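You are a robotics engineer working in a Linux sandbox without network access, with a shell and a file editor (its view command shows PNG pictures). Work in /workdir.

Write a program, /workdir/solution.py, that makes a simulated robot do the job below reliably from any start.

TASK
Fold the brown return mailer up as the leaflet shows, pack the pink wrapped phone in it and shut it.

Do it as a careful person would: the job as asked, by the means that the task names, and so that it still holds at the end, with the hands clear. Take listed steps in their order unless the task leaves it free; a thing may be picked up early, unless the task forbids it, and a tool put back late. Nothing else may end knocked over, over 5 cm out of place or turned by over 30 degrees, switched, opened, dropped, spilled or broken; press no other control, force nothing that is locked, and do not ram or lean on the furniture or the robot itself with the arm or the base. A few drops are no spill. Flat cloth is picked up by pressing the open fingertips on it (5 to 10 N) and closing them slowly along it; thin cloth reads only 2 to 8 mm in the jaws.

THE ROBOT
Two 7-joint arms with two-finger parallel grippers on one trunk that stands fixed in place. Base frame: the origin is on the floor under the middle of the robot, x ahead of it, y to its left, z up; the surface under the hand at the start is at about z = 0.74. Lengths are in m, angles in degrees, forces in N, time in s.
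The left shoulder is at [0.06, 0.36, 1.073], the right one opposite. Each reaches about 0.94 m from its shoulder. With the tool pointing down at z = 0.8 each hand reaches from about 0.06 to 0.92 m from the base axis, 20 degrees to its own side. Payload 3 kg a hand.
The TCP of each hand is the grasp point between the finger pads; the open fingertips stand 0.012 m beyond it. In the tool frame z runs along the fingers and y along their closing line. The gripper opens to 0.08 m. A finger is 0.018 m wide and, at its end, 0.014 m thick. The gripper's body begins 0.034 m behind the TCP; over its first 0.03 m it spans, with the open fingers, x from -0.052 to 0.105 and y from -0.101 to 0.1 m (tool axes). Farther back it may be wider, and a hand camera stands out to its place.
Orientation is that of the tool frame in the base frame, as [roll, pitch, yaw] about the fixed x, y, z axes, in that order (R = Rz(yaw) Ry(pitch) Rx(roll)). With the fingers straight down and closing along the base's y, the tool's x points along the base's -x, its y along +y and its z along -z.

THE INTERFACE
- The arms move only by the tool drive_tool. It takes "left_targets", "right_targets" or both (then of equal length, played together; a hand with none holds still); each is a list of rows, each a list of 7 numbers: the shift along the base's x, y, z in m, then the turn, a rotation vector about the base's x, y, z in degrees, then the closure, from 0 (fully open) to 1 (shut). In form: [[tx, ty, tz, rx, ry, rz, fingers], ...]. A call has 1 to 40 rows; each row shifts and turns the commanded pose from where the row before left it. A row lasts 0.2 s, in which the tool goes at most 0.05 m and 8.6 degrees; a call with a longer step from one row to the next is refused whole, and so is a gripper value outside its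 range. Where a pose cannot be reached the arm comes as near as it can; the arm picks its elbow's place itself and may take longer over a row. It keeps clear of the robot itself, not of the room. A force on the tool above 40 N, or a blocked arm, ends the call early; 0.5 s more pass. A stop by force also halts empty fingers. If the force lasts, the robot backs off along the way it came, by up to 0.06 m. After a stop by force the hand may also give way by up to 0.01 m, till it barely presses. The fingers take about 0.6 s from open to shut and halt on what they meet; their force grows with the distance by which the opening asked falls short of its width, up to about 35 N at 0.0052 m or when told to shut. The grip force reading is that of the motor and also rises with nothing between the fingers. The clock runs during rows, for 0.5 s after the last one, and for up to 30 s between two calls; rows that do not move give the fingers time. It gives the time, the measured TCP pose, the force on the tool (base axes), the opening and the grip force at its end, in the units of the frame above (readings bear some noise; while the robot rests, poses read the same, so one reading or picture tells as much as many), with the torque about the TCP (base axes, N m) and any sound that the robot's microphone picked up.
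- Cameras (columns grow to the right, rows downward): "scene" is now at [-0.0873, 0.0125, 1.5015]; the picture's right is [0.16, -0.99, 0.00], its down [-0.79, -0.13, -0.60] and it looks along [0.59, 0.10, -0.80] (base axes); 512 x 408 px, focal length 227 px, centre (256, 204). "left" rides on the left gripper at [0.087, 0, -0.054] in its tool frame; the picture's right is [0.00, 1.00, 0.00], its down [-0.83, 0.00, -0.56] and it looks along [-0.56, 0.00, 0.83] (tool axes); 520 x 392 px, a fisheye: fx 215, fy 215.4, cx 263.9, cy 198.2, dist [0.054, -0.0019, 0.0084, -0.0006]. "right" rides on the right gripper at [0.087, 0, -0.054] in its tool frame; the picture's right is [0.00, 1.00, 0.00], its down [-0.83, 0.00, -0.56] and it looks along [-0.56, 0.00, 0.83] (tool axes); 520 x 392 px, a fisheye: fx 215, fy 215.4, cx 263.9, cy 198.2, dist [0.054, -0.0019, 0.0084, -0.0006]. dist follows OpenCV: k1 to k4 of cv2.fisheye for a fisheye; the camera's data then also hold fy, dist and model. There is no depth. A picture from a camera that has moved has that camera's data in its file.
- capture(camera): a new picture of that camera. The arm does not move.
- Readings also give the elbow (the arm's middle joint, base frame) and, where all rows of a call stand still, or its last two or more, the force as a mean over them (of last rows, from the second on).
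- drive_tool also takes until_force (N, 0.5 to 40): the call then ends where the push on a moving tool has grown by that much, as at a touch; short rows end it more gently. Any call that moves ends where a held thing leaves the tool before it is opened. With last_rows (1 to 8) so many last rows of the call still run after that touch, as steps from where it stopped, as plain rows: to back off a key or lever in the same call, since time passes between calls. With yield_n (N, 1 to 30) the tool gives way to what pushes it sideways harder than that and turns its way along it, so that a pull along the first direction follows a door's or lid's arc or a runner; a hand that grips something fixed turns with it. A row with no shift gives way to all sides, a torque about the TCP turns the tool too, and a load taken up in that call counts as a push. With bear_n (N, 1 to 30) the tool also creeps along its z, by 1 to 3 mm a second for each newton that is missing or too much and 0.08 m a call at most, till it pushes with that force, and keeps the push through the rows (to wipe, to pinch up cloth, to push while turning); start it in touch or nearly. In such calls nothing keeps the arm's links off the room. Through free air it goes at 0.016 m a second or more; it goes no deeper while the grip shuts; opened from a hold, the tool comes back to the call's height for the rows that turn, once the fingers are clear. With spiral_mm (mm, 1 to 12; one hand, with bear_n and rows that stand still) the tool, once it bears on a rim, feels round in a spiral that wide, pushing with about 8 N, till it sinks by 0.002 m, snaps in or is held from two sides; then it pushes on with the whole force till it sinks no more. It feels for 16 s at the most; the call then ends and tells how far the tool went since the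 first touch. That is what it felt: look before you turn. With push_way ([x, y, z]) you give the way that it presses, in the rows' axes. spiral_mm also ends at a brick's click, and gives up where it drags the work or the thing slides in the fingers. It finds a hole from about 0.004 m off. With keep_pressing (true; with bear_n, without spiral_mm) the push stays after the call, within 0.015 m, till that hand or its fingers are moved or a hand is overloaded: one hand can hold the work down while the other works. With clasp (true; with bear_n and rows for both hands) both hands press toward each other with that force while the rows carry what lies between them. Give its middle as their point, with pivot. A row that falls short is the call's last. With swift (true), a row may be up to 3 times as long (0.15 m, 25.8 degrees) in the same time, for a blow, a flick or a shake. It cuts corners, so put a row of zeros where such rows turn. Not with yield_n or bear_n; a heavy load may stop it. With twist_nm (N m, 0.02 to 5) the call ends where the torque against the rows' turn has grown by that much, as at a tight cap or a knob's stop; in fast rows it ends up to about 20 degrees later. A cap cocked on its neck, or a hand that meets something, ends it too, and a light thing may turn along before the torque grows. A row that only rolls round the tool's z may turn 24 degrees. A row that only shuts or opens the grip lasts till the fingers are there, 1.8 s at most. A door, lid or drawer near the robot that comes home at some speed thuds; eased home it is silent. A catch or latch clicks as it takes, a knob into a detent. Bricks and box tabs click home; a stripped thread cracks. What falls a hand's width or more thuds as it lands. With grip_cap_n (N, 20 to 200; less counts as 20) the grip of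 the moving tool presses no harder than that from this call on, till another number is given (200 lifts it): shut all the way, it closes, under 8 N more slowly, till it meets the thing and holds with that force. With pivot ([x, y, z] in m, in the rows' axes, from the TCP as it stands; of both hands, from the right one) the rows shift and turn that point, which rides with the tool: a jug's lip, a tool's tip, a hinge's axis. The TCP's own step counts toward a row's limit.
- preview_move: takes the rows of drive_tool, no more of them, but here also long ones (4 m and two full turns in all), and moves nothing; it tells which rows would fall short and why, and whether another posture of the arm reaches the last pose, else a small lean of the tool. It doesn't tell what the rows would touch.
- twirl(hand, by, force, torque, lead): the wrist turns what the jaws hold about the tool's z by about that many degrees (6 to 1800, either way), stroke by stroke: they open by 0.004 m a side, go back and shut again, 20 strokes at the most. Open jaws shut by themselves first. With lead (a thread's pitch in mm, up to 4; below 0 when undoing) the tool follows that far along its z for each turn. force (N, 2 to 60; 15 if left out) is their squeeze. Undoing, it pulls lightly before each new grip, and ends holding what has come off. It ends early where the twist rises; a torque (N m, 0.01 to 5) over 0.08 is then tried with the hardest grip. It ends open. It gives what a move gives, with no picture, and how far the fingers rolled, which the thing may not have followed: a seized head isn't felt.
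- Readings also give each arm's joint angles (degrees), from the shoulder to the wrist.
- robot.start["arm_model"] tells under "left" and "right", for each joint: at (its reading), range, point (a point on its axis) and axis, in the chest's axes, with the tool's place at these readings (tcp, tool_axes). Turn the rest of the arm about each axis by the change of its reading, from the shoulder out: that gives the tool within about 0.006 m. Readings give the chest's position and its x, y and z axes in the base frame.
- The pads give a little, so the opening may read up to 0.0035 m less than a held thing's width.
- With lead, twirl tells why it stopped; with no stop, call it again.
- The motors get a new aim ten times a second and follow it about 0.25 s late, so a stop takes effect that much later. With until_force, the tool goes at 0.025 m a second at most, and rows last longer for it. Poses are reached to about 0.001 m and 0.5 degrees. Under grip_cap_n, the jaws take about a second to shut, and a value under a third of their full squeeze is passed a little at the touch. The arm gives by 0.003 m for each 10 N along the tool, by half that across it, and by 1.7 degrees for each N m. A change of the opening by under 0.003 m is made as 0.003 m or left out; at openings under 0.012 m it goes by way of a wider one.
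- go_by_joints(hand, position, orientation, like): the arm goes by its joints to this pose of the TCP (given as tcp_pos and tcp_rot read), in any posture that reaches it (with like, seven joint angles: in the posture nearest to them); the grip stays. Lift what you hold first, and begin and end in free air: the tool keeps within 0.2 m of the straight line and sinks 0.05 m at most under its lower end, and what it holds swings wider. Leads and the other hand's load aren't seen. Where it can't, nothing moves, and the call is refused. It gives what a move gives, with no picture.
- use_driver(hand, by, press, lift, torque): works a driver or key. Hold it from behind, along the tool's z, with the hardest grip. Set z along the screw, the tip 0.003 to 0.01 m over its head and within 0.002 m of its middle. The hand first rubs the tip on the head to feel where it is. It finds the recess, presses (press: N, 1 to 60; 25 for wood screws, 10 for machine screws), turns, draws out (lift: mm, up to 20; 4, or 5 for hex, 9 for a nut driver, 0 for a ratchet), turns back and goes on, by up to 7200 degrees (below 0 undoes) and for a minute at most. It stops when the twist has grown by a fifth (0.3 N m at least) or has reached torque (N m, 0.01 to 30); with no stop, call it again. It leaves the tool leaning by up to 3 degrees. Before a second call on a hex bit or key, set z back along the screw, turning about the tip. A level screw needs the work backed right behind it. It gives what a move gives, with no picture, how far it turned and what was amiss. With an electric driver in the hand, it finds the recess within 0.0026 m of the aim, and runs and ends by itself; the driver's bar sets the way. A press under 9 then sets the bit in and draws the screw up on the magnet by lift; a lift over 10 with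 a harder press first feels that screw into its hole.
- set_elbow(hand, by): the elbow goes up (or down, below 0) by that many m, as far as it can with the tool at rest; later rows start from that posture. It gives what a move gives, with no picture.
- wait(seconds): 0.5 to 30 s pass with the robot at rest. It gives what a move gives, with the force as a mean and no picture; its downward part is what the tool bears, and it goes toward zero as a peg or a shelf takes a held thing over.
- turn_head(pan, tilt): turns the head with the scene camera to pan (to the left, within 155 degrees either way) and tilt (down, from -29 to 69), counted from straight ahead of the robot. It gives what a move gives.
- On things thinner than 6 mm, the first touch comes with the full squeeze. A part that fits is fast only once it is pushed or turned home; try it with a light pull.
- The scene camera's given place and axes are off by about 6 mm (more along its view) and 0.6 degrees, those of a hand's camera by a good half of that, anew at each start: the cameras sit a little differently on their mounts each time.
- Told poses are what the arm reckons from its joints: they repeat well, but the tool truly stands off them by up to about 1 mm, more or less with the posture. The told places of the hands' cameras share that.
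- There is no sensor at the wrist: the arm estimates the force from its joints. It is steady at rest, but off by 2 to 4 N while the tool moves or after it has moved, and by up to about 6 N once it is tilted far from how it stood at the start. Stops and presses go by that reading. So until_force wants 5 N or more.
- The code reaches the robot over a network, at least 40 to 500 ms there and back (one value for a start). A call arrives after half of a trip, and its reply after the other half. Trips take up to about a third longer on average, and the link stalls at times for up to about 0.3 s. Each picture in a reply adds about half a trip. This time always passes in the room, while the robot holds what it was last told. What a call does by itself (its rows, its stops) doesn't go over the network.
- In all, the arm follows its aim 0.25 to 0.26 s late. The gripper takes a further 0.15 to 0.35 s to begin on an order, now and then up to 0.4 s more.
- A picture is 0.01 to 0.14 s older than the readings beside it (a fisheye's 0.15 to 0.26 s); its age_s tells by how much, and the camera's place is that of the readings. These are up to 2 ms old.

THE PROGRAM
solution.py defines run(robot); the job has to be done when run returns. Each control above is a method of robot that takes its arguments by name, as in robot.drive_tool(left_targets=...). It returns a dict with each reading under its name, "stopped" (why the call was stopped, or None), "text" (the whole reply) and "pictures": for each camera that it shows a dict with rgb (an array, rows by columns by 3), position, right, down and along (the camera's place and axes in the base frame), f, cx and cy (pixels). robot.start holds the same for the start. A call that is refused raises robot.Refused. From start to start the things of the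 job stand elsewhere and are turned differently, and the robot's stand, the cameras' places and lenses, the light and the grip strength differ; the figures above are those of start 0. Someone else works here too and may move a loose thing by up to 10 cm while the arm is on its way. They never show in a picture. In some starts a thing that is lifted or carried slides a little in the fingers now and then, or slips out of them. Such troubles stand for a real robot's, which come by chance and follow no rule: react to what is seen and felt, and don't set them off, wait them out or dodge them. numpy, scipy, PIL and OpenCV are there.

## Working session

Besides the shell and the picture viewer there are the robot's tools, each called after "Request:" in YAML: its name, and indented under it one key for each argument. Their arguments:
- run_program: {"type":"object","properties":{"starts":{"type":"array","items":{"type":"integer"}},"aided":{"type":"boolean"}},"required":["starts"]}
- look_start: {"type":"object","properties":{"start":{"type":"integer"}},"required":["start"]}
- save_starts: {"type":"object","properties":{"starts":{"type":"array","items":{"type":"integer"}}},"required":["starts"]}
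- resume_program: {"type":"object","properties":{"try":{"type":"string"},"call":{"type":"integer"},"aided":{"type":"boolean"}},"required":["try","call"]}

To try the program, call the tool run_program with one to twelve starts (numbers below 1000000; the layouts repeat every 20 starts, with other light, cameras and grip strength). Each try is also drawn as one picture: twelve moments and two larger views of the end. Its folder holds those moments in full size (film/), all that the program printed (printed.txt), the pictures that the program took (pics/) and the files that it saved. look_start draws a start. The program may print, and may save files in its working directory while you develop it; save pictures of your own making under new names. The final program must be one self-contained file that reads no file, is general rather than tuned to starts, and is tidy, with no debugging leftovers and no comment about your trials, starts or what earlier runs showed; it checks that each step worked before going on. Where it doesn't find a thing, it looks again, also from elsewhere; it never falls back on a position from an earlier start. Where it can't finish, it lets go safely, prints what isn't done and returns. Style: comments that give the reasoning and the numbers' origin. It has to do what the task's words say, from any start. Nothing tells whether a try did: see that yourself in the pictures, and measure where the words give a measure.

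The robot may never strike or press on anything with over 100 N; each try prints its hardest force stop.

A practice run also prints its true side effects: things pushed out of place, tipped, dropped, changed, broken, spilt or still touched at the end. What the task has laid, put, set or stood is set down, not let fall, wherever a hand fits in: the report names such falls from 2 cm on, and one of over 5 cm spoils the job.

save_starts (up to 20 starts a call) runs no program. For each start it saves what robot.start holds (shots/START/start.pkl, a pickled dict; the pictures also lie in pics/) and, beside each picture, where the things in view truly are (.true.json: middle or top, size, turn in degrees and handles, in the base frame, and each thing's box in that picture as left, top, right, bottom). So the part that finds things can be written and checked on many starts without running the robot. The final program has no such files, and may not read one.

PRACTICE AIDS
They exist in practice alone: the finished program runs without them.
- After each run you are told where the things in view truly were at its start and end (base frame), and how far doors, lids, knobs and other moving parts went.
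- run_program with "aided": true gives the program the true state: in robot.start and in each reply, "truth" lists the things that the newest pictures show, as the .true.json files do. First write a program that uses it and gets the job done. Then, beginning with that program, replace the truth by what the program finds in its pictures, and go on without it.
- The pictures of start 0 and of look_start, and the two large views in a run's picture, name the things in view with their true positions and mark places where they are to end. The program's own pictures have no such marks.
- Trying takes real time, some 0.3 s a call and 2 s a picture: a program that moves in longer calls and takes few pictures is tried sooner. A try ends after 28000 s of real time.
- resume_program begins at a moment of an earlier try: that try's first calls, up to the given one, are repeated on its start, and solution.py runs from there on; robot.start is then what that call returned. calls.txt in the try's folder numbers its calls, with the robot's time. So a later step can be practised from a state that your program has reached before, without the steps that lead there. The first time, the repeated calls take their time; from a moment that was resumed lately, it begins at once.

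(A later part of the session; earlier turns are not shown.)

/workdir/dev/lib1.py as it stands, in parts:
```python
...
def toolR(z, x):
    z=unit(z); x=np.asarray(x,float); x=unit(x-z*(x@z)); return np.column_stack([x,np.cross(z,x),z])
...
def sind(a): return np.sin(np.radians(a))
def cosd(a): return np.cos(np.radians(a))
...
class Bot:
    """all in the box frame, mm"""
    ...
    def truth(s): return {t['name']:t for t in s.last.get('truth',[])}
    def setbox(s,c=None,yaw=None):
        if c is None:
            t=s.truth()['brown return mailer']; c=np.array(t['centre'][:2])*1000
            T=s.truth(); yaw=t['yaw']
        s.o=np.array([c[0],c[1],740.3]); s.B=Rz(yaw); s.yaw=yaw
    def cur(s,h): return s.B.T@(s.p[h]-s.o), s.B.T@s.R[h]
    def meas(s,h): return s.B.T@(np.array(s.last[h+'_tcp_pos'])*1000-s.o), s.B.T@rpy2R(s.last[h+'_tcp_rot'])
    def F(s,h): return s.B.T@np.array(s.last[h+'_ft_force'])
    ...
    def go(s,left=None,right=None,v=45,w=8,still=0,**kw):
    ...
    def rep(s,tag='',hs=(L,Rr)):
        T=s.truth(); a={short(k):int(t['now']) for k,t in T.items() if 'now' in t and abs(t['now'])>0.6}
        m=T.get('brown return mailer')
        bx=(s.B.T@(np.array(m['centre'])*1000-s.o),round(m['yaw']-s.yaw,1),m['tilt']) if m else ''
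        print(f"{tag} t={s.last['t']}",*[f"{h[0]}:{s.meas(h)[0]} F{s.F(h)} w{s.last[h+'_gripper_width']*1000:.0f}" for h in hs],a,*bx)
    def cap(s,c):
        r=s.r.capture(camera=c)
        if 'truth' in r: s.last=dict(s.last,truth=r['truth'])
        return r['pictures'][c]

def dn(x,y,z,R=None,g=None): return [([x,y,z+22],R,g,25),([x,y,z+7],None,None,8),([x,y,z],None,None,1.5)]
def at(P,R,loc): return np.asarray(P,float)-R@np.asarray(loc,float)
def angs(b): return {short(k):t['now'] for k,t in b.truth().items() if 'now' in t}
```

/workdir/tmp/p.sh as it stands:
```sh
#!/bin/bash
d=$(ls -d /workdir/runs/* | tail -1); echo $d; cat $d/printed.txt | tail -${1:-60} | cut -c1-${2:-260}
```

```bash
cd /workdir; for i in 6 7 8; do echo "== e$i"; cat dev/e$i.py; done; for r in 012 013 014 015; do echo == $r; cut -c1-200 runs/${r}_start5/printed.txt | head -24; done
```

```text
== e6
def run(robot):
    b=Bot(robot); b.setbox()
    RR=toolR([0,0,-1],[0,1,0]); RR=toolR([0,-sind(20),-cosd(20)],[0,-1,0])
    R=toolR([0,0,-1],[0,-1,0]); toe=[-9,0,12.4]
    X=-28
    b.go(right=[([100,60,250],RR,1)],left=[([-200,-100,200],R,1)])
    b.go(left=[(at([X,-100,110],R,toe),R,1)],right=[([X,60,120],RR,1)])
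    b.cap('left'); b.setbox()
    p=at([X,-100,0.4],R,toe)
    b.go(left=dn(*p),right=dn(*at([X,45,-3],RR,[-9,0,12.4])),still=2)
    b.cap('left'); b.rep('down')
    a0=0
    for amax in (20,40,60,80,100,120):
        r=44.5-(2 if a0<25 else 0.5)
        dz=0 if a0<4 else 3
        def P(a): 
            if a<=90: return [X,-51.4-r*cosd(a)-1.5*sind(a),max(0.4,0.4+r*sind(a)-dz)]
            return [X,-51.4-38*cosd(a)-1.5*sind(a),1.5+38*sind(a)-1.5*cosd(a)]
        if a0>0: b.go(left=[(at(np.add(P(a0),[0,-4,0]),R,toe),)],v=10)
        else: b.go(left=[(at([X,-100,0.4],R,toe),)],v=10)
        b.go(left=[(at(P(a0),R,toe),)],v=2,still=1); b.rep('touch',[L])
        W=[(at(P(a),R,toe),) for a in np.linspace(a0,amax,int((amax-a0)/4)+2)[1:]]
        b.go(left=W,still=2); b.rep(f'load {amax}',[L]); print('    torque',b.last['left_wrist_torque'])
        p=b.cur(L)[0]
        back=max(6,min(P(amax)[1]+100,45))
        b.go(left=[(p+[0,-back,0],)],v=4,still=2); b.rep('   release',[L])
        a0=angs(b).get('fwall',0)
        if amax==40 and a0<2: break
    b.cap('left')
== e7
def run(robot):
    b=Bot(robot); b.setbox()
    RR=toolR([-sind(15),0,-cosd(15)],[1,0,0])
    def RT(t): return toolR([sind(t),0,-cosd(t)],[0,-1,0])
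    R=RT(3); sg=-np.sign(R[0,1]); toe=[0,sg*40,12.4]
    Y=-66
    b.go(left=[(at([-140,Y,110],R,toe),R,0)],right=[([70,0,120],RR,0.15)])
    b.cap('left'); b.setbox()
    p=at([-140,Y,1.0],R,toe)
    b.go(left=dn(*p),right=dn(*at([72,0,-2],RR,[9,0,12.4])),still=2)
    b.cap('left'); b.rep('down')
    a0=0
    for amax in (20,40,60,80,100,120,140):
        r=45.5-(1.2 if a0<25 else 0.3)
        dz=0 if a0<4 else 3
        def P(a): 
            if a<=90: return [-90-r*cosd(a)-1.5*sind(a),Y,max(1,1+r*sind(a)-dz)]
            return [-90-38*cosd(a)-1.5*sind(a),Y,1.5+38*sind(a)-1.5*cosd(a)]
        b.go(left=[(at(np.add(P(a0),[-4,0,0]),R,toe),)],v=10)
        b.go(left=[(at(P(a0),R,toe),)],v=2,still=1); b.rep('touch',[L])
        W=[(at(P(a),R,toe),) for a in np.linspace(a0,amax,int((amax-a0)/4)+2)[1:]]
        b.go(left=W,still=2); b.rep(f'load {amax}')
        p=b.cur(L)[0]
        back=max(6,min(P(amax)[0]+140,45))
        b.go(left=[(p+[-back,0,0],)],v=4,still=2); b.rep('   release')
        a0=angs(b).get('Lfear',0)
        if amax==60 and a0<2: break
    robot.wait(seconds=20); b.cap('left'); b.rep('later',[L])
== e8
def run(robot):
    b=Bot(robot); b.setbox([392,106],-113)
    def RT(t): return toolR([sind(t),0,-cosd(t)],[0,-1,0])
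    R=RT(3); sg=-np.sign(R[0,1]); toe=[0,sg*40,12.4]
    Y=-66
    b.go(right=[([70,0,40],)]+dn(*at([165,0,-1],b.cur(Rr)[1],[9,0,12.4]))); b.cap('left'); b.rep('s')
    def P(a): return [-90-38*cosd(a)-1.5*sind(a),Y,1.5+38*sind(a)-1.5*cosd(a)]
    def cyc(amax,hold=0):
        W=[(at(P(a),R,toe),) for a in np.linspace(60,amax,int((amax-60)/6)+2)]
        b.go(left=W,still=2); 
        if hold: robot.wait(seconds=hold); b.go(left=[(None,)])
        b.rep(f'load {amax} {hold}',[L])
        b.go(left=W[::-1]+[(at(P(50),R,toe),)],still=2); b.rep('   release',[L])
    b.go(left=[(at(P(50),R,toe),)])
    cyc(120); cyc(120); cyc(120,15); cyc(135); cyc(150); cyc(165); cyc(174)
    b.cap('left')
== 012
down t=6.8 l:[ -27.6 -109.    13.1] F[ 0.9  2.2 -2.4] w0 r:[-29.1  41.4  17.3] F[ 5.2 -0.8 13.8] w0 {} [0.  0.  0.7] 0.0 0
touch t=9.4 l:[ -27.9 -104.3   12.4] F[-1.7 -2.9 -2.4] w0 {} [-0.4  0.9  1.7] 0.0 0
load 20 t=11.7 l:[ -27.5 -100.9   27.4] F[ 1.4  0.6 -2.5] w0 {'fwall': 1} [-0.4  0.9  0.7] 0.0 0
    torque [0.05, 0.11, -0.21]
   release t=13.3 l:[ -27.3 -108.8   27.6] F[ 0.6  0.7 -0.1] w0 {'fwall': 1} [-1.3  0.5  0.7] 0.0 0
touch t=15.6 l:[ -27.9 -104.2   13.3] F[-0.2 -1.9  0.7] w0 {'fwall': 0} [-1.3  0.5  0.7] 0.0 0
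load 40 t=18.6 l:[-27.5 -94.   40.2] F[-0.4  0.9 -1.3] w0 {'fwall': 1} [-1.3  0.5  0.7] 0.0 0
    torque [-0.21, 0.13, -0.14]
   release t=20.4 l:[ -27.7 -108.5   40.9] F[ 2.6 -1.8 -1.5] w0 {'fwall': 1} [-1.3  0.5  0.7] 0.0 0
== 013
down t=5.7 l:[-100.6  -66.4   15.6] F[ 0.5  2.3 -0.5] w80 r:[66.7 -0.2 16.9] F[ 2.8 -0.7  9.9] w68 {} [0.  0.  0.7] 0.0 0
touch t=8.0 l:[-96.6 -67.2  15.4] F[-4.2  0.7 -3.1] w80 {} [0.  0.  0.7] 0.0 0
load 20 t=10.2 l:[-92.9 -66.6  30.1] F[1.  0.2 0.1] w80 r:[66.9  0.  16.9] F[ 2.8 -0.4 10.2] w68 {'Lfear': 2} [0.  0.  0.7] 0.0 0
   release t=11.6 l:[-100.6  -66.3   30.2] F[ 2.3 -0.2 -1.4] w80 r:[66.8  0.  16.9] F[ 2.8 -0.4 10.2] w68 {'Lfear': 2} [0.  0.  0.7] 0.0 0
touch t=13.9 l:[-96.6 -67.   16.8] F[-4.2 -0.1  0.2] w80 {'Lfear': 2} [0.  0.  0.7] 1.0 0
load 40 t=16.9 l:[-86.9 -66.8  44. ] F[-3.2 -1.6  0.3] w80 r:[67.  -0.  16.9] F[ 3.6 -0.2 10.5] w68 {'Lfear': 38} [0.  0.  0.7] 1.0 0
   release t=18.7 l:[-100.2  -66.8   43.5] F[ 0.1  0.6 -0.7] w80 r:[66.8  0.  16.9] F[ 2.7 -0.4 10.2] w68 {'Lfear': 14} [0.  0.  0.7] 0.0 0
touch t=21.1 l:[-95.2 -66.8  23.7] F[-3.6 -2.6 -0.3] w80 {'Lfear': 15} [0.  0.  0.7] 1.0 0
load 60 t=24.5 l:[-74.2 -66.7  50.6] F[ 2.2  0.8 -2. ] w80 r:[66.8  0.  16.9] F[ 3.1 -0.3 10.3] w68 {'Lfear': 60} [0.  0.  0.7] 1.0 0
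   release t=26.9 l:[-100.9  -66.5   50.7] F[ 2.6 -0.2 -1.6] w80 r:[66.8  0.  16.9] F[ 2.7 -0.4 10.2] w68 {'Lfear': 28} [0.  0.  0.7] 1.0 0
touch t=29.1 l:[-91.8 -67.1  33.6] F[-0.5 -1.1 -1.3] w80 {'Lfear': 29} [0.  0.  0.7] 1.0 0
load 80 t=32.9 l:[-60.3 -66.7  56.4] F[-0.  -0.7 -2.3] w80 r:[66.7  0.1 16.9] F[ 2.5 -0.5 10. ] w68 {'Lfear': 78} [0.  0.  0.7] 1.0 0
   release t=36.1 l:[-100.7  -66.9   56.8] F[-1.  -0.7 -4.3] w80 r:[66.7  0.1 16.9] F[ 2.4 -0.2 10. ] w68 {'Lfear': 38} [0.  0.  0.7] 0.0 0
touch t=38.3 l:[-87.4 -66.3  40.5] F[-0.3  0.4  0.1] w80 {'Lfear': 39} [0.  0.  0.7] 0.0 0
load 100 t=42.5 l:[-45.7 -67.4  53.2] F[ 1.1  2.1 -2.1] w80 r:[66.6  0.  16.9] F[ 2.  -0.1 10. ] w68 {'Lfear': 98} [0.  0.  0.7] 0.0 0
   release t=46.0 l:[-91.2 -67.   53.2] F[ 0.4  0.5 -2.7] w80 r:[66.6  0.  16.9] F[ 2.2 -0.3  9.9] w68 {'Lfear': 49} [0.  0.  0.7] 0.0 0
touch t=48.0 l:[-81.3 -67.4  45.9] F[-0.2 -0.4 -1.3] w80 {'Lfear': 49} [0.  0.  0.7] 0.0 0
load 120 t=52.6 l:[-33.6 -66.8  49.7] F[-0.5  2.1 -0.6] w80 r:[66.5  0.1 16.9] F[ 2.  -0.3 10. ] w68 {'Lfear': 118} [0.  0.  0.7] 0.0 0
   release t=56.0 l:[-79.1 -67.6  49.5] F[ 0.3  1.2 -2.1] w80 r:[66.5  0.1 16.9] F[ 1.8 -0.3 10. ] w68 {'Lfear': 60} [0.  0.  0.7] 0.0 0
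touch t=58.0 l:[-75.  -67.2  51.1] F[-1.1  1.6 -3.3] w80 {'Lfear': 60} [0.  0.  0.7] 0.0 0
load 140 t=63.0 l:[-25.5 -66.6  43.3] F[-9.4 -3.4  3.6] w80 r:[67.3 -0.  17.1] F[6.4 2.  9.7] w68 {'Lfear': 134} [ 0.4 -0.9  0.7] 1.0 0
   release t=66.4 l:[-69.2 -67.2  41.2] F[ 1.3  0.8 -0.5] w80 r:[66.7 -0.2 16.9] F[3.3 0.5 8.6] w68 {'Lfear': 70} [0.  0.  0.7] 0.0 0
later t=66.4 l:[-69.2 -67.2  41.2] F[ 1.3  0.8 -0.5] w80 {'Lfear': 70} [0.  0.  0.7] 0.0 0
== 014
s t=47.2 l:[-91.3 -66.5  52.8] F[ 0.6  0.2 -2. ] w80 r:[150.1  -0.9  95.4] F[ 0.1  0.5 -2. ] w68 {'Lfear': 49} [ 0.4 -0.9  0.7] 0.0 0
load 120 0 t=51.5 l:[-33.1 -66.5  49.9] F[-0.3 -0.3 -1.3] w80 {'Lfear': 49} [16.8  3.9  1.7] 5.0 0
   release t=55.1 l:[-76.4 -66.7  44.3] F[-0.4 -0.3 -0.5] w80 {'Lfear': 49} [16.8  3.9  1.7] 5.0 0
load 120 0 t=58.5 l:[-33.7 -66.1  49.9] F[-0.3  0.3  0.2] w80 {'Lfear': 49} [16.8  3.9  1.7] 5.0 0
   release t=62.2 l:[-76.4 -66.3  43.7] F[-0.5  1.2 -0.7] w80 {'Lfear': 49} [16.8  3.9  1.7] 5.0 0
load 120 15 t=82.0 l:[-33.3 -66.6  50. ] F[ 0.7  1.1 -0.4] w80 {'Lfear': 49} [16.8  3.9  1.7] 5.0 0
   release t=85.6 l:[-76.4 -66.3  44.8] F[ 1.8  0.2 -0.2] w80 {'Lfear': 49} [16.8  3.9  1.7] 5.0 0
load 135 0 t=89.4 l:[-24.9 -66.4  44.4] F[ 0.6 -1.2 -2. ] w80 {'Lfear': 48} [16.8  3.9  1.7] 5.0 0
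   release t=93.4 l:[-75.6 -66.3  43.9] F[ 1.1 -0.2  0.8] w80 {'Lfear': 48} [16.8  3.9  1.7] 5.0 0
load 150 0 t=97.8 l:[-18.5 -66.1  37.1] F[-0.1  1.3 -1.7] w80 {'Lfear': 48} [16.8  3.9  1.7] 5.0 0
   release t=102.4 l:[-76.  -66.3  44.2] F[-1.3  0.8 -1.9] w80 {'Lfear': 48} [16.8  3.9  1.7] 5.0 0
load 165 0 t=107.3 l:[-14.8 -66.   27.3] F[3.5 0.4 0.1] w80 {'Lfear': 48} [16.8  3.9  1.7] 5.0 0
   release t=112.3 l:[-76.1 -66.5  44.2] F[ 0.5  1.8 -0.6] w80 {'Lfear': 48} [16.8  3.9  1.7] 5.0 0
load 174 0 t=117.5 l:[-12.9 -66.5  21.6] F[-1.4 -0.1 -0.8] w80 {'Lfear': 48} [16.8  3.9  1.7] 5.0 0
   release t=122.9 l:[-76.1 -66.4  44.1] F[ 2.1  0.9 -1.4] w80 {'Lfear': 48} [16.8  3.9  1.7] 5.0 0
== 015
s t=49.0 l:[-91.  -66.7  53.1] F[ 1.   0.7 -2.4] w80 r:[159.8  -0.5  16.5] F[ 4.4 -0.4 22.7] w68 {'Lfear': 49} [0.  0.  1.7] 0.0 0
load 120 0 t=53.3 l:[-33.3 -66.2  50.1] F[-0.9  1.   0.9] w80 {'Lfear': 118} [0.  0.  1.7] 0.0 0
   release t=56.9 l:[-76.8 -66.3  44.7] F[-0.7 -0.2 -2. ] w80 {'Lfear': 60} [0.  0.  1.7] 0.0 0
load 120 0 t=60.3 l:[-33.6 -66.5  50. ] F[-1.4 -0.9 -1.9] w80 {'Lfear': 117} [0.  0.  1.7] 0.0 0
   release t=63.9 l:[-76.5 -66.8  44.3] F[ 0.1 -1.2 -1.8] w80 {'Lfear': 64} [0.  0.  1.7] 0.0 0
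load 120 15 t=83.7 l:[-33.9 -66.8  50. ] F[ 0.9  0.4 -1.2] w80 {'Lfear': 117} [0.  0.  1.7] 1.0 0
   release t=87.3 l:[-76.4 -66.4  44.1] F[ 0.5  0.5 -0.1] w80 {'Lfear': 69} [0.  0.  1.7] 1.0 0
load 135 0 t=91.2 l:[-25.1 -66.3  44.4] F[ 0.8 -1.6 -1.3] w80 {'Lfear': 132} [0.  0.  1.7] 1.0 0
   release t=95.2 l:[-76.  -67.   44.1] F[ 0.4  0.4 -1.4] w80 {'Lfear': 73} [0.  0.  1.7] 1.0 0
load 150 0 t=99.6 l:[-18.6 -65.8  36.5] F[ 1.4 -0.4 -0.1] w80 {'Lfear': 148} [0.  0.  1.7] 1.0 0
   release t=104.2 l:[-76.1 -66.3  44.4] F[-0.6 -0.4 -2.4] w80 {'Lfear': 80} [0.  0.  1.7] 1.0 0
load 165 0 t=109.0 l:[-14.3 -66.2  27.8] F[ 1.   0.7 -0.4] w80 {'Lfear': 163} [0.  0.  1.7] 1.0 0
   release t=114.0 l:[-76.2 -66.4  44.5] F[ 0.6  1.2 -0.7] w80 {'Lfear': 89} [0.  0.  1.7] 1.0 0
load 174 0 t=119.4 l:[-13.  -66.4  22.1] F[2.  2.7 1.9] w80 {'Lfear': 172} [0.  0.  1.7] 1.0 0
   release t=124.8 l:[-76.2 -66.6  44.1] F[-0.3  0.3  0.1] w80 {'Lfear': 95} [0.  0.  1.7] 1.0 0
```

```bash
cd /workdir; cat > dev/e11.py <<'E'
def run(robot):
    b=Bot(robot); b.setbox()
    RR=toolR([-sind(20),0,-cosd(20)],[1,0,0])
    def RT(t): return toolR([0,sind(t),-cosd(t)],[-1,0,0])
    R=RT(3); sg=-np.sign(R[1,1]); toe=[0,sg*40,12.4]
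    X=-30
    b.go(left=[(at([X,-100,110],R,toe),R,0)],right=[([70,0,120],RR,0.0)])
    b.cap('left'); b.setbox()
    p=at([X,-100,1.0],R,toe)
    b.go(left=dn(*p),right=dn(*at([50,0,-7],RR,[9,0,12.4])),still=2)
    b.cap('left'); b.rep('down')
    def T(): 
        p,Rm=b.meas(L); return p+Rm@np.array(toe)
    for z0,pre,vv in ((0.7,2,1),(0.7,2,8),(1.8,2,1),(1.8,2,8),(1.8,3.5,3),(0.7,3.5,0.3),(2.4,2,3)):
        m=b.truth()['brown return mailer']; dy=(b.B.T@(np.array(m['centre'])*1000-b.o))[1]
        r=44-pre
        def P(a): return [X,dy-51.4-r*cosd(a),z0+r*sind(a)]
        b.go(left=[(at([X,-100+dy,z0],R,toe),None,None,5),(at(P(0),R,toe),None,None,1.5)],still=2); 
        print('VAR',z0,pre,vv,'touch',T(),b.F(L),angs(b)['fwall'],dy)
        for a in (4,12) if vv<2 else (12,):
            b.go(left=[(at(P(a),R,toe),)],v=vv); print('     ',a,T(),b.F(L),angs(b)['fwall'])
        if angs(b)['fwall']>6:
            b.go(left=[(at(P(-1),R,toe),)],v=vv); print('     back',T(),b.F(L),angs(b)['fwall'])
        b.go(left=[(b.cur(L)[0]+[0,-8,0],)],v=5)
    b.rep('end')
E
cat dev/lib1.py dev/e11.py > solution.py
```

```text
(no output)
```

Request:
run_program:
  starts: [5]
  aided: true

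```text
start 5: the program ran to its end; ended at 49 s after 28 calls; force stops 0; side effects: return box is still touched; return box front is still touched; return box back is still touched; picture: runs/018_start5/film.png
truly, at the start (base frame, m): brown return mailer middle [0.392, 0.106, 0.741], turned -113.0 degrees; pink wrapped phone middle [0.368, -0.133, 0.751], turned 164.0 degrees; brown return mailer inside top [0.396, 0.104, 0.743], turned -113.0 degrees; brown return mailer left inner wall middle [0.456, 0.26, 0.741], turned to 0.0 degrees (shut 90.0, open 0.0); brown return mailer left wall top middle [0.447, 0.237, 0.741], turned to 0.0 degrees (shut 90.0, open 0.0); brown return mailer left outer wall middle [0.437, 0.213, 0.741], turned to -0.0 degrees (shut 90.0, open 0.0); brown return mailer left front ear middle [0.368, 0.237, 0.741], turned to -0.0 degrees (shut 90.0, open 0.0); brown return mailer left back ear middle [0.502, 0.181, 0.741], turned to 0.0 degrees (shut 90.0, open 0.0); brown return mailer left lid wing middle [0.566, 0.139, 0.741], turned to 0.0 degrees (shut 90.0, open 0.0); brown return mailer front wall middle [0.324, 0.135, 0.741], turned to 0.0 degrees (shut 90.0, open 0.0); brown return mailer back wall middle [0.46, 0.077, 0.741], turned to -0.0 degrees (shut 90.0, open 0.0); brown return mailer right lid wing middle [0.491, -0.041, 0.741], turned to 0.0 degrees (shut 90.0, open 0.0); red front shell middle [0.514, -0.368, 0.751], turned -90.0 degrees; brown return mailer lid middle [0.527, 0.049, 0.741], turned to -0.0 degrees (shut 90.0, open 0.0); brown return mailer right back ear middle [0.416, -0.025, 0.741], turned to 0.0 degrees (shut 90.0, open 0.0); white keypad middle [0.374, -0.368, 0.756],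 turned -90.0 degrees
truly, at the end (base frame, m): brown return mailer middle [0.393, 0.106, 0.741], turned -113.0 degrees; pink wrapped phone middle [0.368, -0.133, 0.751], turned 164.0 degrees; brown return mailer inside top [0.397, 0.105, 0.743], turned -113.0 degrees; brown return mailer front wall middle [0.325, 0.135, 0.742], turned to 0.9 degrees (shut 90.0, open 0.0); brown return mailer right outer wall middle [0.348, 0.0, 0.742], turned to 0.0 degrees (shut 90.0, open 0.0); brown return mailer left front ear middle [0.37, 0.238, 0.742], turned to 0.0 degrees (shut 90.0, open 0.0); brown return mailer back wall middle [0.461, 0.077, 0.741], turned to 0.0 degrees (shut 90.0, open 0.0); brown return mailer right wall top middle [0.338, -0.024, 0.742], turned to -0.0 degrees (shut 90.0, open 0.0); brown return mailer right front ear middle [0.282, 0.032, 0.742], turned to 0.0 degrees (shut 90.0, open 0.0); brown return mailer right back ear middle [0.416, -0.025, 0.742], turned to 0.0 degrees (shut 90.0, open 0.0); brown return mailer left outer wall middle [0.439, 0.213, 0.742], turned to 0.0 degrees (shut 90.0, open 0.0); brown return mailer right inner wall middle [0.328, -0.047, 0.742], turned to -0.0 degrees (shut 90.0, open 0.0); brown return mailer left wall top middle [0.449, 0.237, 0.742], turned to -0.0 degrees (shut 90.0, open 0.0); brown return mailer left inner wall middle [0.459, 0.26, 0.742], turned to -0.0 degrees (shut 90.0, open 0.0); brown return mailer lid middle [0.528, 0.049, 0.741], turned to -0.0 degrees (shut 90.0, open 0.0); brown return mailer right lid wing middle [0.491, -0.042, 0.741], turned to 0.0 degrees (shut 90.0, open 0.0)
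truly, parts that move: brown return mailer left inner wall turns from 90 (shut) to 0 (open) degrees: 0 at the start, 0 to 0 on the way, -0 at the end; brown return mailer left wall top turns from 90 (shut) to 0 (open) degrees: 0 at the start, 0 to 0 on the way, -0 at the end; brown return mailer left outer wall turns from 90 (shut) to 0 (open) degrees: -0 at the start, -0 to -0 on the way, 0 at the end; brown return mailer left front ear turns from 90 (shut) to 0 (open) degrees: -0 at the start, -0 to -0 on the way, 0 at the end; brown return mailer left back ear turns from 90 (shut) to 0 (open) degrees: 0 at the start, 0 to 0 on the way, 0 at the end; brown return mailer left lid wing turns from 90 (shut) to 0 (open) degrees: 0 at the start, 0 to 0 on the way, 0 at the end; brown return mailer front wall turns from 90 (shut) to 0 (open) degrees: 0 at the start, 0 to 1.1 on the way, 0.9 at the end; brown return mailer back wall turns from 90 (shut) to 0 (open) degrees: -0 at the start, -0 to -0 on the way, 0 at the end
down t=7.0 l:[-29.4 -61.9  15.2] F[ 0.1  3.8 -2.4] w80 r:[45.7 -0.3 17.3] F[ 5.9 -0.2 23. ] w80 {} [0.  0.  0.7] 0.0 0
VAR 0.7 2 1 touch [-29.8 -95.7   0.7] [ 0.3 -1.3 -1.4] 0.0 0.0
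      4 [-29.4 -95.3   3.1] [ 0.4 -0.3 -0.4] 1.1
      12 [-29.5 -93.2   9.1] [ 0.6 -0.2 -0.9] 1.0
VAR 0.7 2 8 touch [-29.9 -95.4   0.2] [-2.9 -4.2 -0.3] 0.5 0.9205048534524403
      12 [-29.4 -93.2   9.1] [ 0.2 -1.7 -0.5] 0.4
VAR 1.8 2 1 touch [-29.7 -95.2   1.8] [ 2.4 -4.4 -0.3] 0.3 0.9205048534524403
      4 [-29.6 -94.3   5. ] [ 2.  -0.2 -2. ] 0.3
      12 [-29.6 -92.7  10.9] [ 0.6  2.4 -2.8] 0.3
VAR 1.8 2 8 touch [-29.4 -95.2   1.7] [ 2.3 -2.7 -1.3] 0.2 0.9205048534524403
      12 [-29.7 -93.2  10.9] [ 0.8  1.1 -2.1] 0.2
VAR 1.8 3.5 3 touch [-29.6 -95.    1.7] [ 0.3 -4.  -0.9] 0.2 0.9205048534524403
      12 [-29.  -92.   10.5] [ 0.6 -0.6 -2.6] 0.2
VAR 0.7 3.5 0.3 touch [-29.5 -94.8   0.4] [-0.4 -5.9 -1.3] 0.0 0.9205048534524403
      4 [-29.7 -94.5   3.7] [-0.2 -2.1 -2.6] 1.1
      12 [-28.9 -93.8   9.9] [-0.4 -0.2 -2.7] 0.9
VAR 2.4 2 3 touch [-29.2 -96.7   3. ] [-1.5  0.5 -1. ] 0.9 0.9205048534524403
      12 [-29.5 -94.9  11.3] [-0.1 -0.4 -0.8] 0.9
end t=48.6 l:[-30.1 -64.5  26.1] F[ 0.2  2.  -0.4] w80 r:[44.9  0.8 17.3] F[ 3.2  1.4 22.3] w80 {'fwall': 0} [-0.4  0.9  0.7] 0.0 0
```

```bash
cd /workdir; tmp/p.sh 60 200
```

```text
/workdir/runs/018_start5
down t=7.0 l:[-29.4 -61.9  15.2] F[ 0.1  3.8 -2.4] w80 r:[45.7 -0.3 17.3] F[ 5.9 -0.2 23. ] w80 {} [0.  0.  0.7] 0.0 0
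VAR 0.7 2 1 touch [-29.8 -95.7   0.7] [ 0.3 -1.3 -1.4] 0.0 0.0
      4 [-29.4 -95.3   3.1] [ 0.4 -0.3 -0.4] 1.1
      12 [-29.5 -93.2   9.1] [ 0.6 -0.2 -0.9] 1.0
VAR 0.7 2 8 touch [-29.9 -95.4   0.2] [-2.9 -4.2 -0.3] 0.5 0.9205048534524403
      12 [-29.4 -93.2   9.1] [ 0.2 -1.7 -0.5] 0.4
VAR 1.8 2 1 touch [-29.7 -95.2   1.8] [ 2.4 -4.4 -0.3] 0.3 0.9205048534524403
      4 [-29.6 -94.3   5. ] [ 2.  -0.2 -2. ] 0.3
      12 [-29.6 -92.7  10.9] [ 0.6  2.4 -2.8] 0.3
VAR 1.8 2 8 touch [-29.4 -95.2   1.7] [ 2.3 -2.7 -1.3] 0.2 0.9205048534524403
      12 [-29.7 -93.2  10.9] [ 0.8  1.1 -2.1] 0.2
VAR 1.8 3.5 3 touch [-29.6 -95.    1.7] [ 0.3 -4.  -0.9] 0.2 0.9205048534524403
      12 [-29.  -92.   10.5] [ 0.6 -0.6 -2.6] 0.2
VAR 0.7 3.5 0.3 touch [-29.5 -94.8   0.4] [-0.4 -5.9 -1.3] 0.0 0.9205048534524403
      4 [-29.7 -94.5   3.7] [-0.2 -2.1 -2.6] 1.1
      12 [-28.9 -93.8   9.9] [-0.4 -0.2 -2.7] 0.9
VAR 2.4 2 3 touch [-29.2 -96.7   3. ] [-1.5  0.5 -1. ] 0.9 0.9205048534524403
      12 [-29.5 -94.9  11.3] [-0.1 -0.4 -0.8] 0.9
end t=48.6 l:[-30.1 -64.5  26.1] F[ 0.2  2.  -0.4] w80 r:[44.9  0.8 17.3] F[ 3.2  1.4 22.3] w80 {'fwall': 0} [-0.4  0.9  0.7] 0.0 0
```

```bash
cd /workdir; sed -i 's/right=\[(\[70,0,120\],RR,0.0)\]/right=[([70,0,120],RR,0.3)]/' dev/e11.py; cat dev/lib1.py dev/e11.py > solution.py
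```

```text
(no output)
```

Request:
run_program:
  starts: [5]
  aided: true

```text
start 5: the program ran to its end; ended at 49 s after 28 calls; force stops 0; side effects: return box is still touched; picture: runs/019_start5/film.png
truly, at the start (base frame, m): brown return mailer middle [0.392, 0.106, 0.741], turned -113.0 degrees; pink wrapped phone middle [0.368, -0.133, 0.751], turned 164.0 degrees; brown return mailer inside top [0.396, 0.104, 0.743], turned -113.0 degrees; brown return mailer left inner wall middle [0.456, 0.26, 0.741], turned to 0.0 degrees (shut 90.0, open 0.0); brown return mailer left wall top middle [0.447, 0.237, 0.741], turned to 0.0 degrees (shut 90.0, open 0.0); brown return mailer left outer wall middle [0.437, 0.213, 0.741], turned to -0.0 degrees (shut 90.0, open 0.0); brown return mailer left front ear middle [0.368, 0.237, 0.741], turned to -0.0 degrees (shut 90.0, open 0.0); brown return mailer left back ear middle [0.502, 0.181, 0.741], turned to 0.0 degrees (shut 90.0, open 0.0); brown return mailer left lid wing middle [0.566, 0.139, 0.741], turned to 0.0 degrees (shut 90.0, open 0.0); brown return mailer front wall middle [0.324, 0.135, 0.741], turned to 0.0 degrees (shut 90.0, open 0.0); brown return mailer back wall middle [0.46, 0.077, 0.741], turned to -0.0 degrees (shut 90.0, open 0.0); brown return mailer right lid wing middle [0.491, -0.041, 0.741], turned to 0.0 degrees (shut 90.0, open 0.0); red front shell middle [0.514, -0.368, 0.751], turned -90.0 degrees; brown return mailer lid middle [0.527, 0.049, 0.741], turned to -0.0 degrees (shut 90.0, open 0.0); brown return mailer right back ear middle [0.416, -0.025, 0.741], turned to 0.0 degrees (shut 90.0, open 0.0); white keypad middle [0.374, -0.368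, 0.756], turned -90.0 degrees
truly, at the end (base frame, m): brown return mailer middle [0.393, 0.107, 0.741], turned -113.0 degrees; pink wrapped phone middle [0.368, -0.133, 0.751], turned 164.0 degrees; brown return mailer inside top [0.397, 0.105, 0.743], turned -113.0 degrees; brown return mailer front wall middle [0.326, 0.135, 0.742], turned to 1.0 degrees (shut 90.0, open 0.0); brown return mailer right outer wall middle [0.348, 0.0, 0.742], turned to 0.0 degrees (shut 90.0, open 0.0); brown return mailer left front ear middle [0.371, 0.238, 0.742], turned to 0.0 degrees (shut 90.0, open 0.0); brown return mailer back wall middle [0.462, 0.077, 0.742], turned to 0.0 degrees (shut 90.0, open 0.0); brown return mailer right wall top middle [0.338, -0.024, 0.742], turned to -0.0 degrees (shut 90.0, open 0.0); brown return mailer right front ear middle [0.283, 0.032, 0.742], turned to 0.0 degrees (shut 90.0, open 0.0); brown return mailer right back ear middle [0.416, -0.025, 0.742], turned to 0.0 degrees (shut 90.0, open 0.0); brown return mailer left outer wall middle [0.439, 0.213, 0.742], turned to 0.0 degrees (shut 90.0, open 0.0); brown return mailer right inner wall middle [0.328, -0.047, 0.742], turned to -0.0 degrees (shut 90.0, open 0.0); brown return mailer left wall top middle [0.449, 0.237, 0.742], turned to -0.0 degrees (shut 90.0, open 0.0); brown return mailer lid middle [0.528, 0.049, 0.742], turned to -0.0 degrees (shut 90.0, open 0.0); brown return mailer left inner wall middle [0.459, 0.26, 0.742], turned to -0.0 degrees (shut 90.0, open 0.0); brown return mailer right lid wing middle [0.491, -0.042, 0.742], turned to 0.0 degrees (shut 90.0, open 0.0)
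truly, parts that move: brown return mailer left inner wall turns from 90 (shut) to 0 (open) degrees: 0 at the start, 0 to 0 on the way, -0 at the end; brown return mailer left wall top turns from 90 (shut) to 0 (open) degrees: 0 at the start, 0 to 0 on the way, -0 at the end; brown return mailer left outer wall turns from 90 (shut) to 0 (open) degrees: -0 at the start, -0 to -0 on the way, 0 at the end; brown return mailer left front ear turns from 90 (shut) to 0 (open) degrees: -0 at the start, -0 to -0 on the way, 0 at the end; brown return mailer left back ear turns from 90 (shut) to 0 (open) degrees: 0 at the start, 0 to 0 on the way, 0 at the end; brown return mailer left lid wing turns from 90 (shut) to 0 (open) degrees: 0 at the start, 0 to 0 on the way, 0 at the end; brown return mailer front wall turns from 90 (shut) to 0 (open) degrees: 0 at the start, 0 to 3.8 on the way, 1 at the end; brown return mailer back wall turns from 90 (shut) to 0 (open) degrees: -0 at the start, -0 to -0 on the way, 0 at the end
down t=6.9 l:[-29.7 -61.5  15.2] F[ 1.3  2.2 -3. ] w80 r:[45.4 -0.1 17.2] F[ 5.8 -0.3 23.1] w56 {} [0.  0.  0.7] 0.0 0
VAR 0.7 2 1 touch [-29.8 -95.9   0.7] [ 0.5 -2.2 -1.6] 0.0 0.0
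      4 [-29.9 -95.7   2.9] [-0.3 -1.  -1.8] 2.7
      12 [-29.3 -93.8   9.4] [ 1.2 -0.6 -0.8] 1.2
VAR 0.7 2 8 touch [-29.6 -95.5   0.4] [-1.5 -4.7  0.4] 0.6 0.9205048534524403
      12 [-29.6 -92.9   9.2] [ 0.6 -1.5 -0.2] 0.6
VAR 1.8 2 1 touch [-29.2 -95.1   1.5] [ 3.1 -3.4 -2.2] 0.5 0.9205048534524403
      4 [-29.7 -93.9   4.8] [ 2.4 -1.9 -1.9] 1.4
      12 [-29.  -93.6  11. ] [ 2.   0.2 -2.4] 1.4
VAR 1.8 2 8 touch [-29.4 -95.2   1.9] [ 2.6 -1.7 -0.5] 1.3 0.9205048534524403
      12 [-29.1 -93.   10.7] [ 0.6  1.  -2. ] 1.2
VAR 1.8 3.5 3 touch [-29.5 -94.9   2. ] [ 0.5 -5.2 -1.5] 0.8 0.9205048534524403
      12 [-29.7 -92.   10.1] [ 0.7 -1.3 -2.9] 1.3
VAR 0.7 3.5 0.3 touch [-29.4 -94.5   0.9] [-0.9 -4.  -2. ] 0.9 0.9205048534524403
      4 [-29.5 -94.7   3.2] [-0.4 -2.7 -1.8] 3.8
      12 [-29.5 -93.4   9.4] [1.8 1.6 0.3] 1.0
VAR 2.4 2 3 touch [-29.6 -96.5   3. ] [-0.9 -0.  -0.8] 1.0 0.9205048534524403
      12 [-29.8 -95.6  11.6] [-0.  -0.2 -1.2] 1.0
end t=48.6 l:[-29.3 -63.8  26.2] F[ 0.3  2.  -0.1] w80 r:[44.6  0.7 17.1] F[ 3.6  1.4 21.8] w56 {'fwall': 1} [-1.3  0.5  0.7] 0.0 0
```

```bash
cd /workdir; tmp/p.sh 60 200
```

```text
/workdir/runs/019_start5
down t=6.9 l:[-29.7 -61.5  15.2] F[ 1.3  2.2 -3. ] w80 r:[45.4 -0.1 17.2] F[ 5.8 -0.3 23.1] w56 {} [0.  0.  0.7] 0.0 0
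VAR 0.7 2 1 touch [-29.8 -95.9   0.7] [ 0.5 -2.2 -1.6] 0.0 0.0
      4 [-29.9 -95.7   2.9] [-0.3 -1.  -1.8] 2.7
      12 [-29.3 -93.8   9.4] [ 1.2 -0.6 -0.8] 1.2
VAR 0.7 2 8 touch [-29.6 -95.5   0.4] [-1.5 -4.7  0.4] 0.6 0.9205048534524403
      12 [-29.6 -92.9   9.2] [ 0.6 -1.5 -0.2] 0.6
VAR 1.8 2 1 touch [-29.2 -95.1   1.5] [ 3.1 -3.4 -2.2] 0.5 0.9205048534524403
      4 [-29.7 -93.9   4.8] [ 2.4 -1.9 -1.9] 1.4
      12 [-29.  -93.6  11. ] [ 2.   0.2 -2.4] 1.4
VAR 1.8 2 8 touch [-29.4 -95.2   1.9] [ 2.6 -1.7 -0.5] 1.3 0.9205048534524403
      12 [-29.1 -93.   10.7] [ 0.6  1.  -2. ] 1.2
VAR 1.8 3.5 3 touch [-29.5 -94.9   2. ] [ 0.5 -5.2 -1.5] 0.8 0.9205048534524403
      12 [-29.7 -92.   10.1] [ 0.7 -1.3 -2.9] 1.3
VAR 0.7 3.5 0.3 touch [-29.4 -94.5   0.9] [-0.9 -4.  -2. ] 0.9 0.9205048534524403
      4 [-29.5 -94.7   3.2] [-0.4 -2.7 -1.8] 3.8
      12 [-29.5 -93.4   9.4] [1.8 1.6 0.3] 1.0
VAR 2.4 2 3 touch [-29.6 -96.5   3. ] [-0.9 -0.  -0.8] 1.0 0.9205048534524403
      12 [-29.8 -95.6  11.6] [-0.  -0.2 -1.2] 1.0
end t=48.6 l:[-29.3 -63.8  26.2] F[ 0.3  2.  -0.1] w80 r:[44.6  0.7 17.1] F[ 3.6  1.4 21.8] w56 {'fwall': 1} [-1.3  0.5  0.7] 0.0 0
```

```bash
cd /workdir; cat > dev/e12.py <<'E'
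def run(robot):
    b=Bot(robot); b.setbox()
    RR=toolR([-sind(20),0,-cosd(20)],[1,0,0])
    def RT(t): return toolR([0,sind(t),-cosd(t)],[-1,0,0])
    R=RT(3); sg=-np.sign(R[1,1]); toe=[0,sg*40,12.4]
    X=-30
    b.go(left=[(at([X,-100,110],R,toe),R,0)],right=[([70,0,120],RR,0.3)])
    b.cap('left'); b.setbox()
    p=at([X,-100,1.0],R,toe)
    b.go(left=dn(*p),right=dn(*at([50,0,-7],RR,[9,0,12.4])),still=2)
    b.cap('left'); b.rep('down')
    def T(): 
        p,Rm=b.meas(L); return p+Rm@np.array(toe)
    def sync():
        b.p[L]=np.array(b.last['left_tcp_pos'])*1000
    def DY():
        m=b.truth()['brown return mailer']; return (b.B.T@(np.array(m['centre'])*1000-b.o))[1]
    def flatten():
        # press the wall flat again with the finger end
        p=b.cur(L)[0]
        b.go(left=[(p+[0,-10,0],None,None,5),(p+[0,-10,25],None,None,15)]); sync()
        print('     released',angs(b)['fwall'])
    for z0,pre,vv in ((0.7,4.5,1),(0.7,4.5,3),(0.7,4.5,7)):
        dy=DY(); r=44-pre
        def P(a): return [X,dy-51.4-r*cosd(a),z0+r*sind(a)]
        b.go(left=[(at([X,-102+dy,z0+8],R,toe),None,None,8),(at([X,-100+dy,z0],R,toe),None,None,2)],still=1); sync()
        b.go(left=[(at(P(0),R,toe),None,None,1.5)],still=1); 
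        print('VAR',z0,pre,vv,'touch',T(),b.F(L),angs(b)['fwall'],dy)
        b.go(left=[(at(P(5),R,toe),),(at(P(10),R,toe),)],v=vv); print('     ',T(),b.F(L),angs(b)['fwall'],DY())
        flatten()
    for N in (6,9):
        dy=DY()
        b.go(left=[(at([X,-102+dy,9],R,toe),None,None,8),(at([X,-98+dy,0.7],R,toe),None,None,2)],still=1); sync()
        rows=[[0,0,0,0,0,0,0]]*6+[[0,0,0.001,0,0,0,0]]*8
        b.last=robot.drive_tool(left_targets=rows,bear_n=N,push_way=list(b.B@[0,1,0])); sync()
        print('BEAR',N,T(),b.F(L),angs(b)['fwall'],DY(),b.last['t']); print(b.last['text'][:300])
        flatten()
    b.rep('end')
E
cat dev/lib1.py dev/e12.py > solution.py
```

```text
(no output)
```

Request:
run_program:
  starts: [5]
  aided: true

```text
start 5: the program ran to its end; ended at 44 s after 22 calls; force stops 0; side effects: return box is still touched; picture: runs/020_start5/film.png
truly, at the start (base frame, m): brown return mailer middle [0.392, 0.106, 0.741], turned -113.0 degrees; pink wrapped phone middle [0.368, -0.133, 0.751], turned 164.0 degrees; brown return mailer inside top [0.396, 0.104, 0.743], turned -113.0 degrees; brown return mailer left inner wall middle [0.456, 0.26, 0.741], turned to 0.0 degrees (shut 90.0, open 0.0); brown return mailer left wall top middle [0.447, 0.237, 0.741], turned to 0.0 degrees (shut 90.0, open 0.0); brown return mailer left outer wall middle [0.437, 0.213, 0.741], turned to -0.0 degrees (shut 90.0, open 0.0); brown return mailer left front ear middle [0.368, 0.237, 0.741], turned to -0.0 degrees (shut 90.0, open 0.0); brown return mailer left back ear middle [0.502, 0.181, 0.741], turned to 0.0 degrees (shut 90.0, open 0.0); brown return mailer left lid wing middle [0.566, 0.139, 0.741], turned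 to 0.0 degrees (shut 90.0, open 0.0); brown return mailer front wall middle [0.324, 0.135, 0.741], turned to 0.0 degrees (shut 90.0, open 0.0); brown return mailer back wall middle [0.46, 0.077, 0.741], turned to -0.0 degrees (shut 90.0, open 0.0); brown return mailer right lid wing middle [0.491, -0.041, 0.741], turned to 0.0 degrees (shut 90.0, open 0.0); red front shell middle [0.514, -0.368, 0.751], turned -90.0 degrees; brown return mailer lid middle [0.527, 0.049, 0.741], turned to -0.0 degrees (shut 90.0, open 0.0); brown return mailer right back ear middle [0.416, -0.025, 0.741], turned to 0.0 degrees (shut 90.0, open 0.0); white keypad middle [0.374, -0.368, 0.756], turned -90.0 degrees
truly, at the end (base frame, m): brown return mailer middle [0.399, 0.104, 0.741], turned -116.0 degrees; pink wrapped phone middle [0.368, -0.133, 0.751], turned 164.0 degrees; brown return mailer inside top [0.403, 0.102, 0.743], turned -116.0 degrees; brown return mailer front wall middle [0.333, 0.136, 0.742], turned to 0.3 degrees (shut 90.0, open 0.0); brown return mailer right outer wall middle [0.349, 0.0, 0.742], turned to 0.0 degrees (shut 90.0, open 0.0); brown return mailer back wall middle [0.466, 0.072, 0.742], turned to 0.0 degrees (shut 90.0, open 0.0); brown return mailer left front ear middle [0.382, 0.236, 0.742], turned to 0.0 degrees (shut 90.0, open 0.0); brown return mailer right wall top middle [0.337, -0.024, 0.742], turned to -0.0 degrees (shut 90.0, open 0.0); brown return mailer right front ear middle [0.285, 0.035, 0.742], turned to 0.0 degrees (shut 90.0, open 0.0); brown return mailer right back ear middle [0.416, -0.028, 0.742], turned to 0.0 degrees (shut 90.0, open 0.0); brown return mailer left outer wall middle [0.449, 0.208, 0.742], turned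 to 0.0 degrees (shut 90.0, open 0.0); brown return mailer right inner wall middle [0.326, -0.046, 0.742], turned to -0.0 degrees (shut 90.0, open 0.0); brown return mailer left wall top middle [0.461, 0.232, 0.742], turned to -0.0 degrees (shut 90.0, open 0.0); brown return mailer lid middle [0.531, 0.04, 0.742], turned to -0.0 degrees (shut 90.0, open 0.0); brown return mailer right lid wing middle [0.49, -0.048, 0.742], turned to 0.0 degrees (shut 90.0, open 0.0); brown return mailer left inner wall middle [0.471, 0.254, 0.742], turned to -0.0 degrees (shut 90.0, open 0.0)
truly, parts that move: brown return mailer left inner wall turns from 90 (shut) to 0 (open) degrees: 0 at the start, 0 to 0 on the way, -0 at the end; brown return mailer left wall top turns from 90 (shut) to 0 (open) degrees: 0 at the start, 0 to 0 on the way, -0 at the end; brown return mailer left outer wall turns from 90 (shut) to 0 (open) degrees: -0 at the start, -0 to -0 on the way, 0 at the end; brown return mailer left front ear turns from 90 (shut) to 0 (open) degrees: -0 at the start, -0 to -0 on the way, 0 at the end; brown return mailer left back ear turns from 90 (shut) to 0 (open) degrees: 0 at the start, 0 to 0 on the way, 0 at the end; brown return mailer left lid wing turns from 90 (shut) to 0 (open) degrees: 0 at the start, 0 to 0 on the way, 0 at the end; brown return mailer front wall turns from 90 (shut) to 0 (open) degrees: 0 at the start, 0 to 7.8 on the way, 0.3 at the end; brown return mailer back wall turns from 90 (shut) to 0 (open) degrees: -0 at the start, -0 to -0 on the way, 0 at the end
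down t=7.0 l:[-29.7 -61.6  15.5] F[ 1.7  1.1 -2.6] w80 r:[45.3 -0.1 17.2] F[ 6.4 -0.8 23.1] w56 {} [0.  0.  0.7] 0.0 0
VAR 0.7 4.5 1 touch [-30.9 -93.8   0.4] [-1.6 -8.   1. ] -0.0 0.0
      [-30.5 -89.9   7.4] [ 0.6  0.6 -1.9] 0.8 1.8410097069048805
     released 0.8
VAR 0.7 4.5 3 touch [-31.1 -92.3   0.5] [-0.5 -8.1 -1.2] 0.2 1.8410097069048805
      [-31.4 -91.2   5.9] [-0.2 -8.5 -3.9] 6.9 3.682019413809761
     released 0.3
VAR 0.7 4.5 7 touch [-30.4 -91.5   0.3] [ 2.4 -9.1  1.3] 0.0 3.682019413809761
      [-30.6 -89.3   5.6] [-0.3 -8.  -2.7] 6.7 4.993255395751476
     released 0.5
BEAR 6 [-30.1 -89.3   6.3] [ 0.4 -5.9 -3.3] 7.8 4.993255395751476 35.4
t: 35.4
left_tcp_pos: [0.3577, 0.1532, 0.761]
left_tcp_rot: [177.1, 0.0, 66.9]
left_ft_force: [-5.6, 1.9, -3.3]
left_wrist_torque: [-0.07, -0.01, -0.21]
left_gripper_width: 0.0801
left_grasp_force: 0.2
left_joint angles: [34.6, 18.6, -2.9, 160.6, -14.3, -2.1, -66.9]
left_elbow: [0.2099, 0.2619, 1.34
     released 0.4
BEAR 9 [-31.  -86.8   6.9] [-0.1 -8.  -2.1] 7.8 7.22499623114563 42.8
t: 42.8
left_tcp_pos: [0.3604, 0.1527, 0.7613]
left_tcp_rot: [177.6, -0.2, 66.6]
left_ft_force: [-7.3, 3.2, -2.1]
left_wrist_torque: [-0.07, 0.04, -0.34]
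left_gripper_width: 0.0801
left_grasp_force: 0.0
left_joint angles: [33.5, 18.6, -2.3, 159.9, -15.5, -0.8, -66.5]
left_elbow: [0.211, 0.2639, 1.34
     released 0.3
end t=44.2 l:[-30.5 -53.9  48.1] F[ 0.7 -0.4 -0.9] w80 r:[44.   3.1 17.1] F[ 2.7  5.8 20.5] w55 {} [-0.9  7.2  0.7] -3.0 0
```

```bash
cd /workdir; tmp/p.sh 60 200
```

```text
/workdir/runs/020_start5
down t=7.0 l:[-29.7 -61.6  15.5] F[ 1.7  1.1 -2.6] w80 r:[45.3 -0.1 17.2] F[ 6.4 -0.8 23.1] w56 {} [0.  0.  0.7] 0.0 0
VAR 0.7 4.5 1 touch [-30.9 -93.8   0.4] [-1.6 -8.   1. ] -0.0 0.0
      [-30.5 -89.9   7.4] [ 0.6  0.6 -1.9] 0.8 1.8410097069048805
     released 0.8
VAR 0.7 4.5 3 touch [-31.1 -92.3   0.5] [-0.5 -8.1 -1.2] 0.2 1.8410097069048805
      [-31.4 -91.2   5.9] [-0.2 -8.5 -3.9] 6.9 3.682019413809761
     released 0.3
VAR 0.7 4.5 7 touch [-30.4 -91.5   0.3] [ 2.4 -9.1  1.3] 0.0 3.682019413809761
      [-30.6 -89.3   5.6] [-0.3 -8.  -2.7] 6.7 4.993255395751476
     released 0.5
BEAR 6 [-30.1 -89.3   6.3] [ 0.4 -5.9 -3.3] 7.8 4.993255395751476 35.4
t: 35.4
left_tcp_pos: [0.3577, 0.1532, 0.761]
left_tcp_rot: [177.1, 0.0, 66.9]
left_ft_force: [-5.6, 1.9, -3.3]
left_wrist_torque: [-0.07, -0.01, -0.21]
left_gripper_width: 0.0801
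left_grasp_force: 0.2
left_joint angles: [34.6, 18.6, -2.9, 160.6, -14.3, -2.1, -66.9]
left_elbow: [0.2099, 0.2619, 1.34
     released 0.4
BEAR 9 [-31.  -86.8   6.9] [-0.1 -8.  -2.1] 7.8 7.22499623114563 42.8
t: 42.8
left_tcp_pos: [0.3604, 0.1527, 0.7613]
left_tcp_rot: [177.6, -0.2, 66.6]
left_ft_force: [-7.3, 3.2, -2.1]
left_wrist_torque: [-0.07, 0.04, -0.34]
left_gripper_width: 0.0801
left_grasp_force: 0.0
left_joint angles: [33.5, 18.6, -2.3, 159.9, -15.5, -0.8, -66.5]
left_elbow: [0.211, 0.2639, 1.34
     released 0.3
end t=44.2 l:[-30.5 -53.9  48.1] F[ 0.7 -0.4 -0.9] w80 r:[44.   3.1 17.1] F[ 2.7  5.8 20.5] w55 {} [-0.9  7.2  0.7] -3.0 0
```

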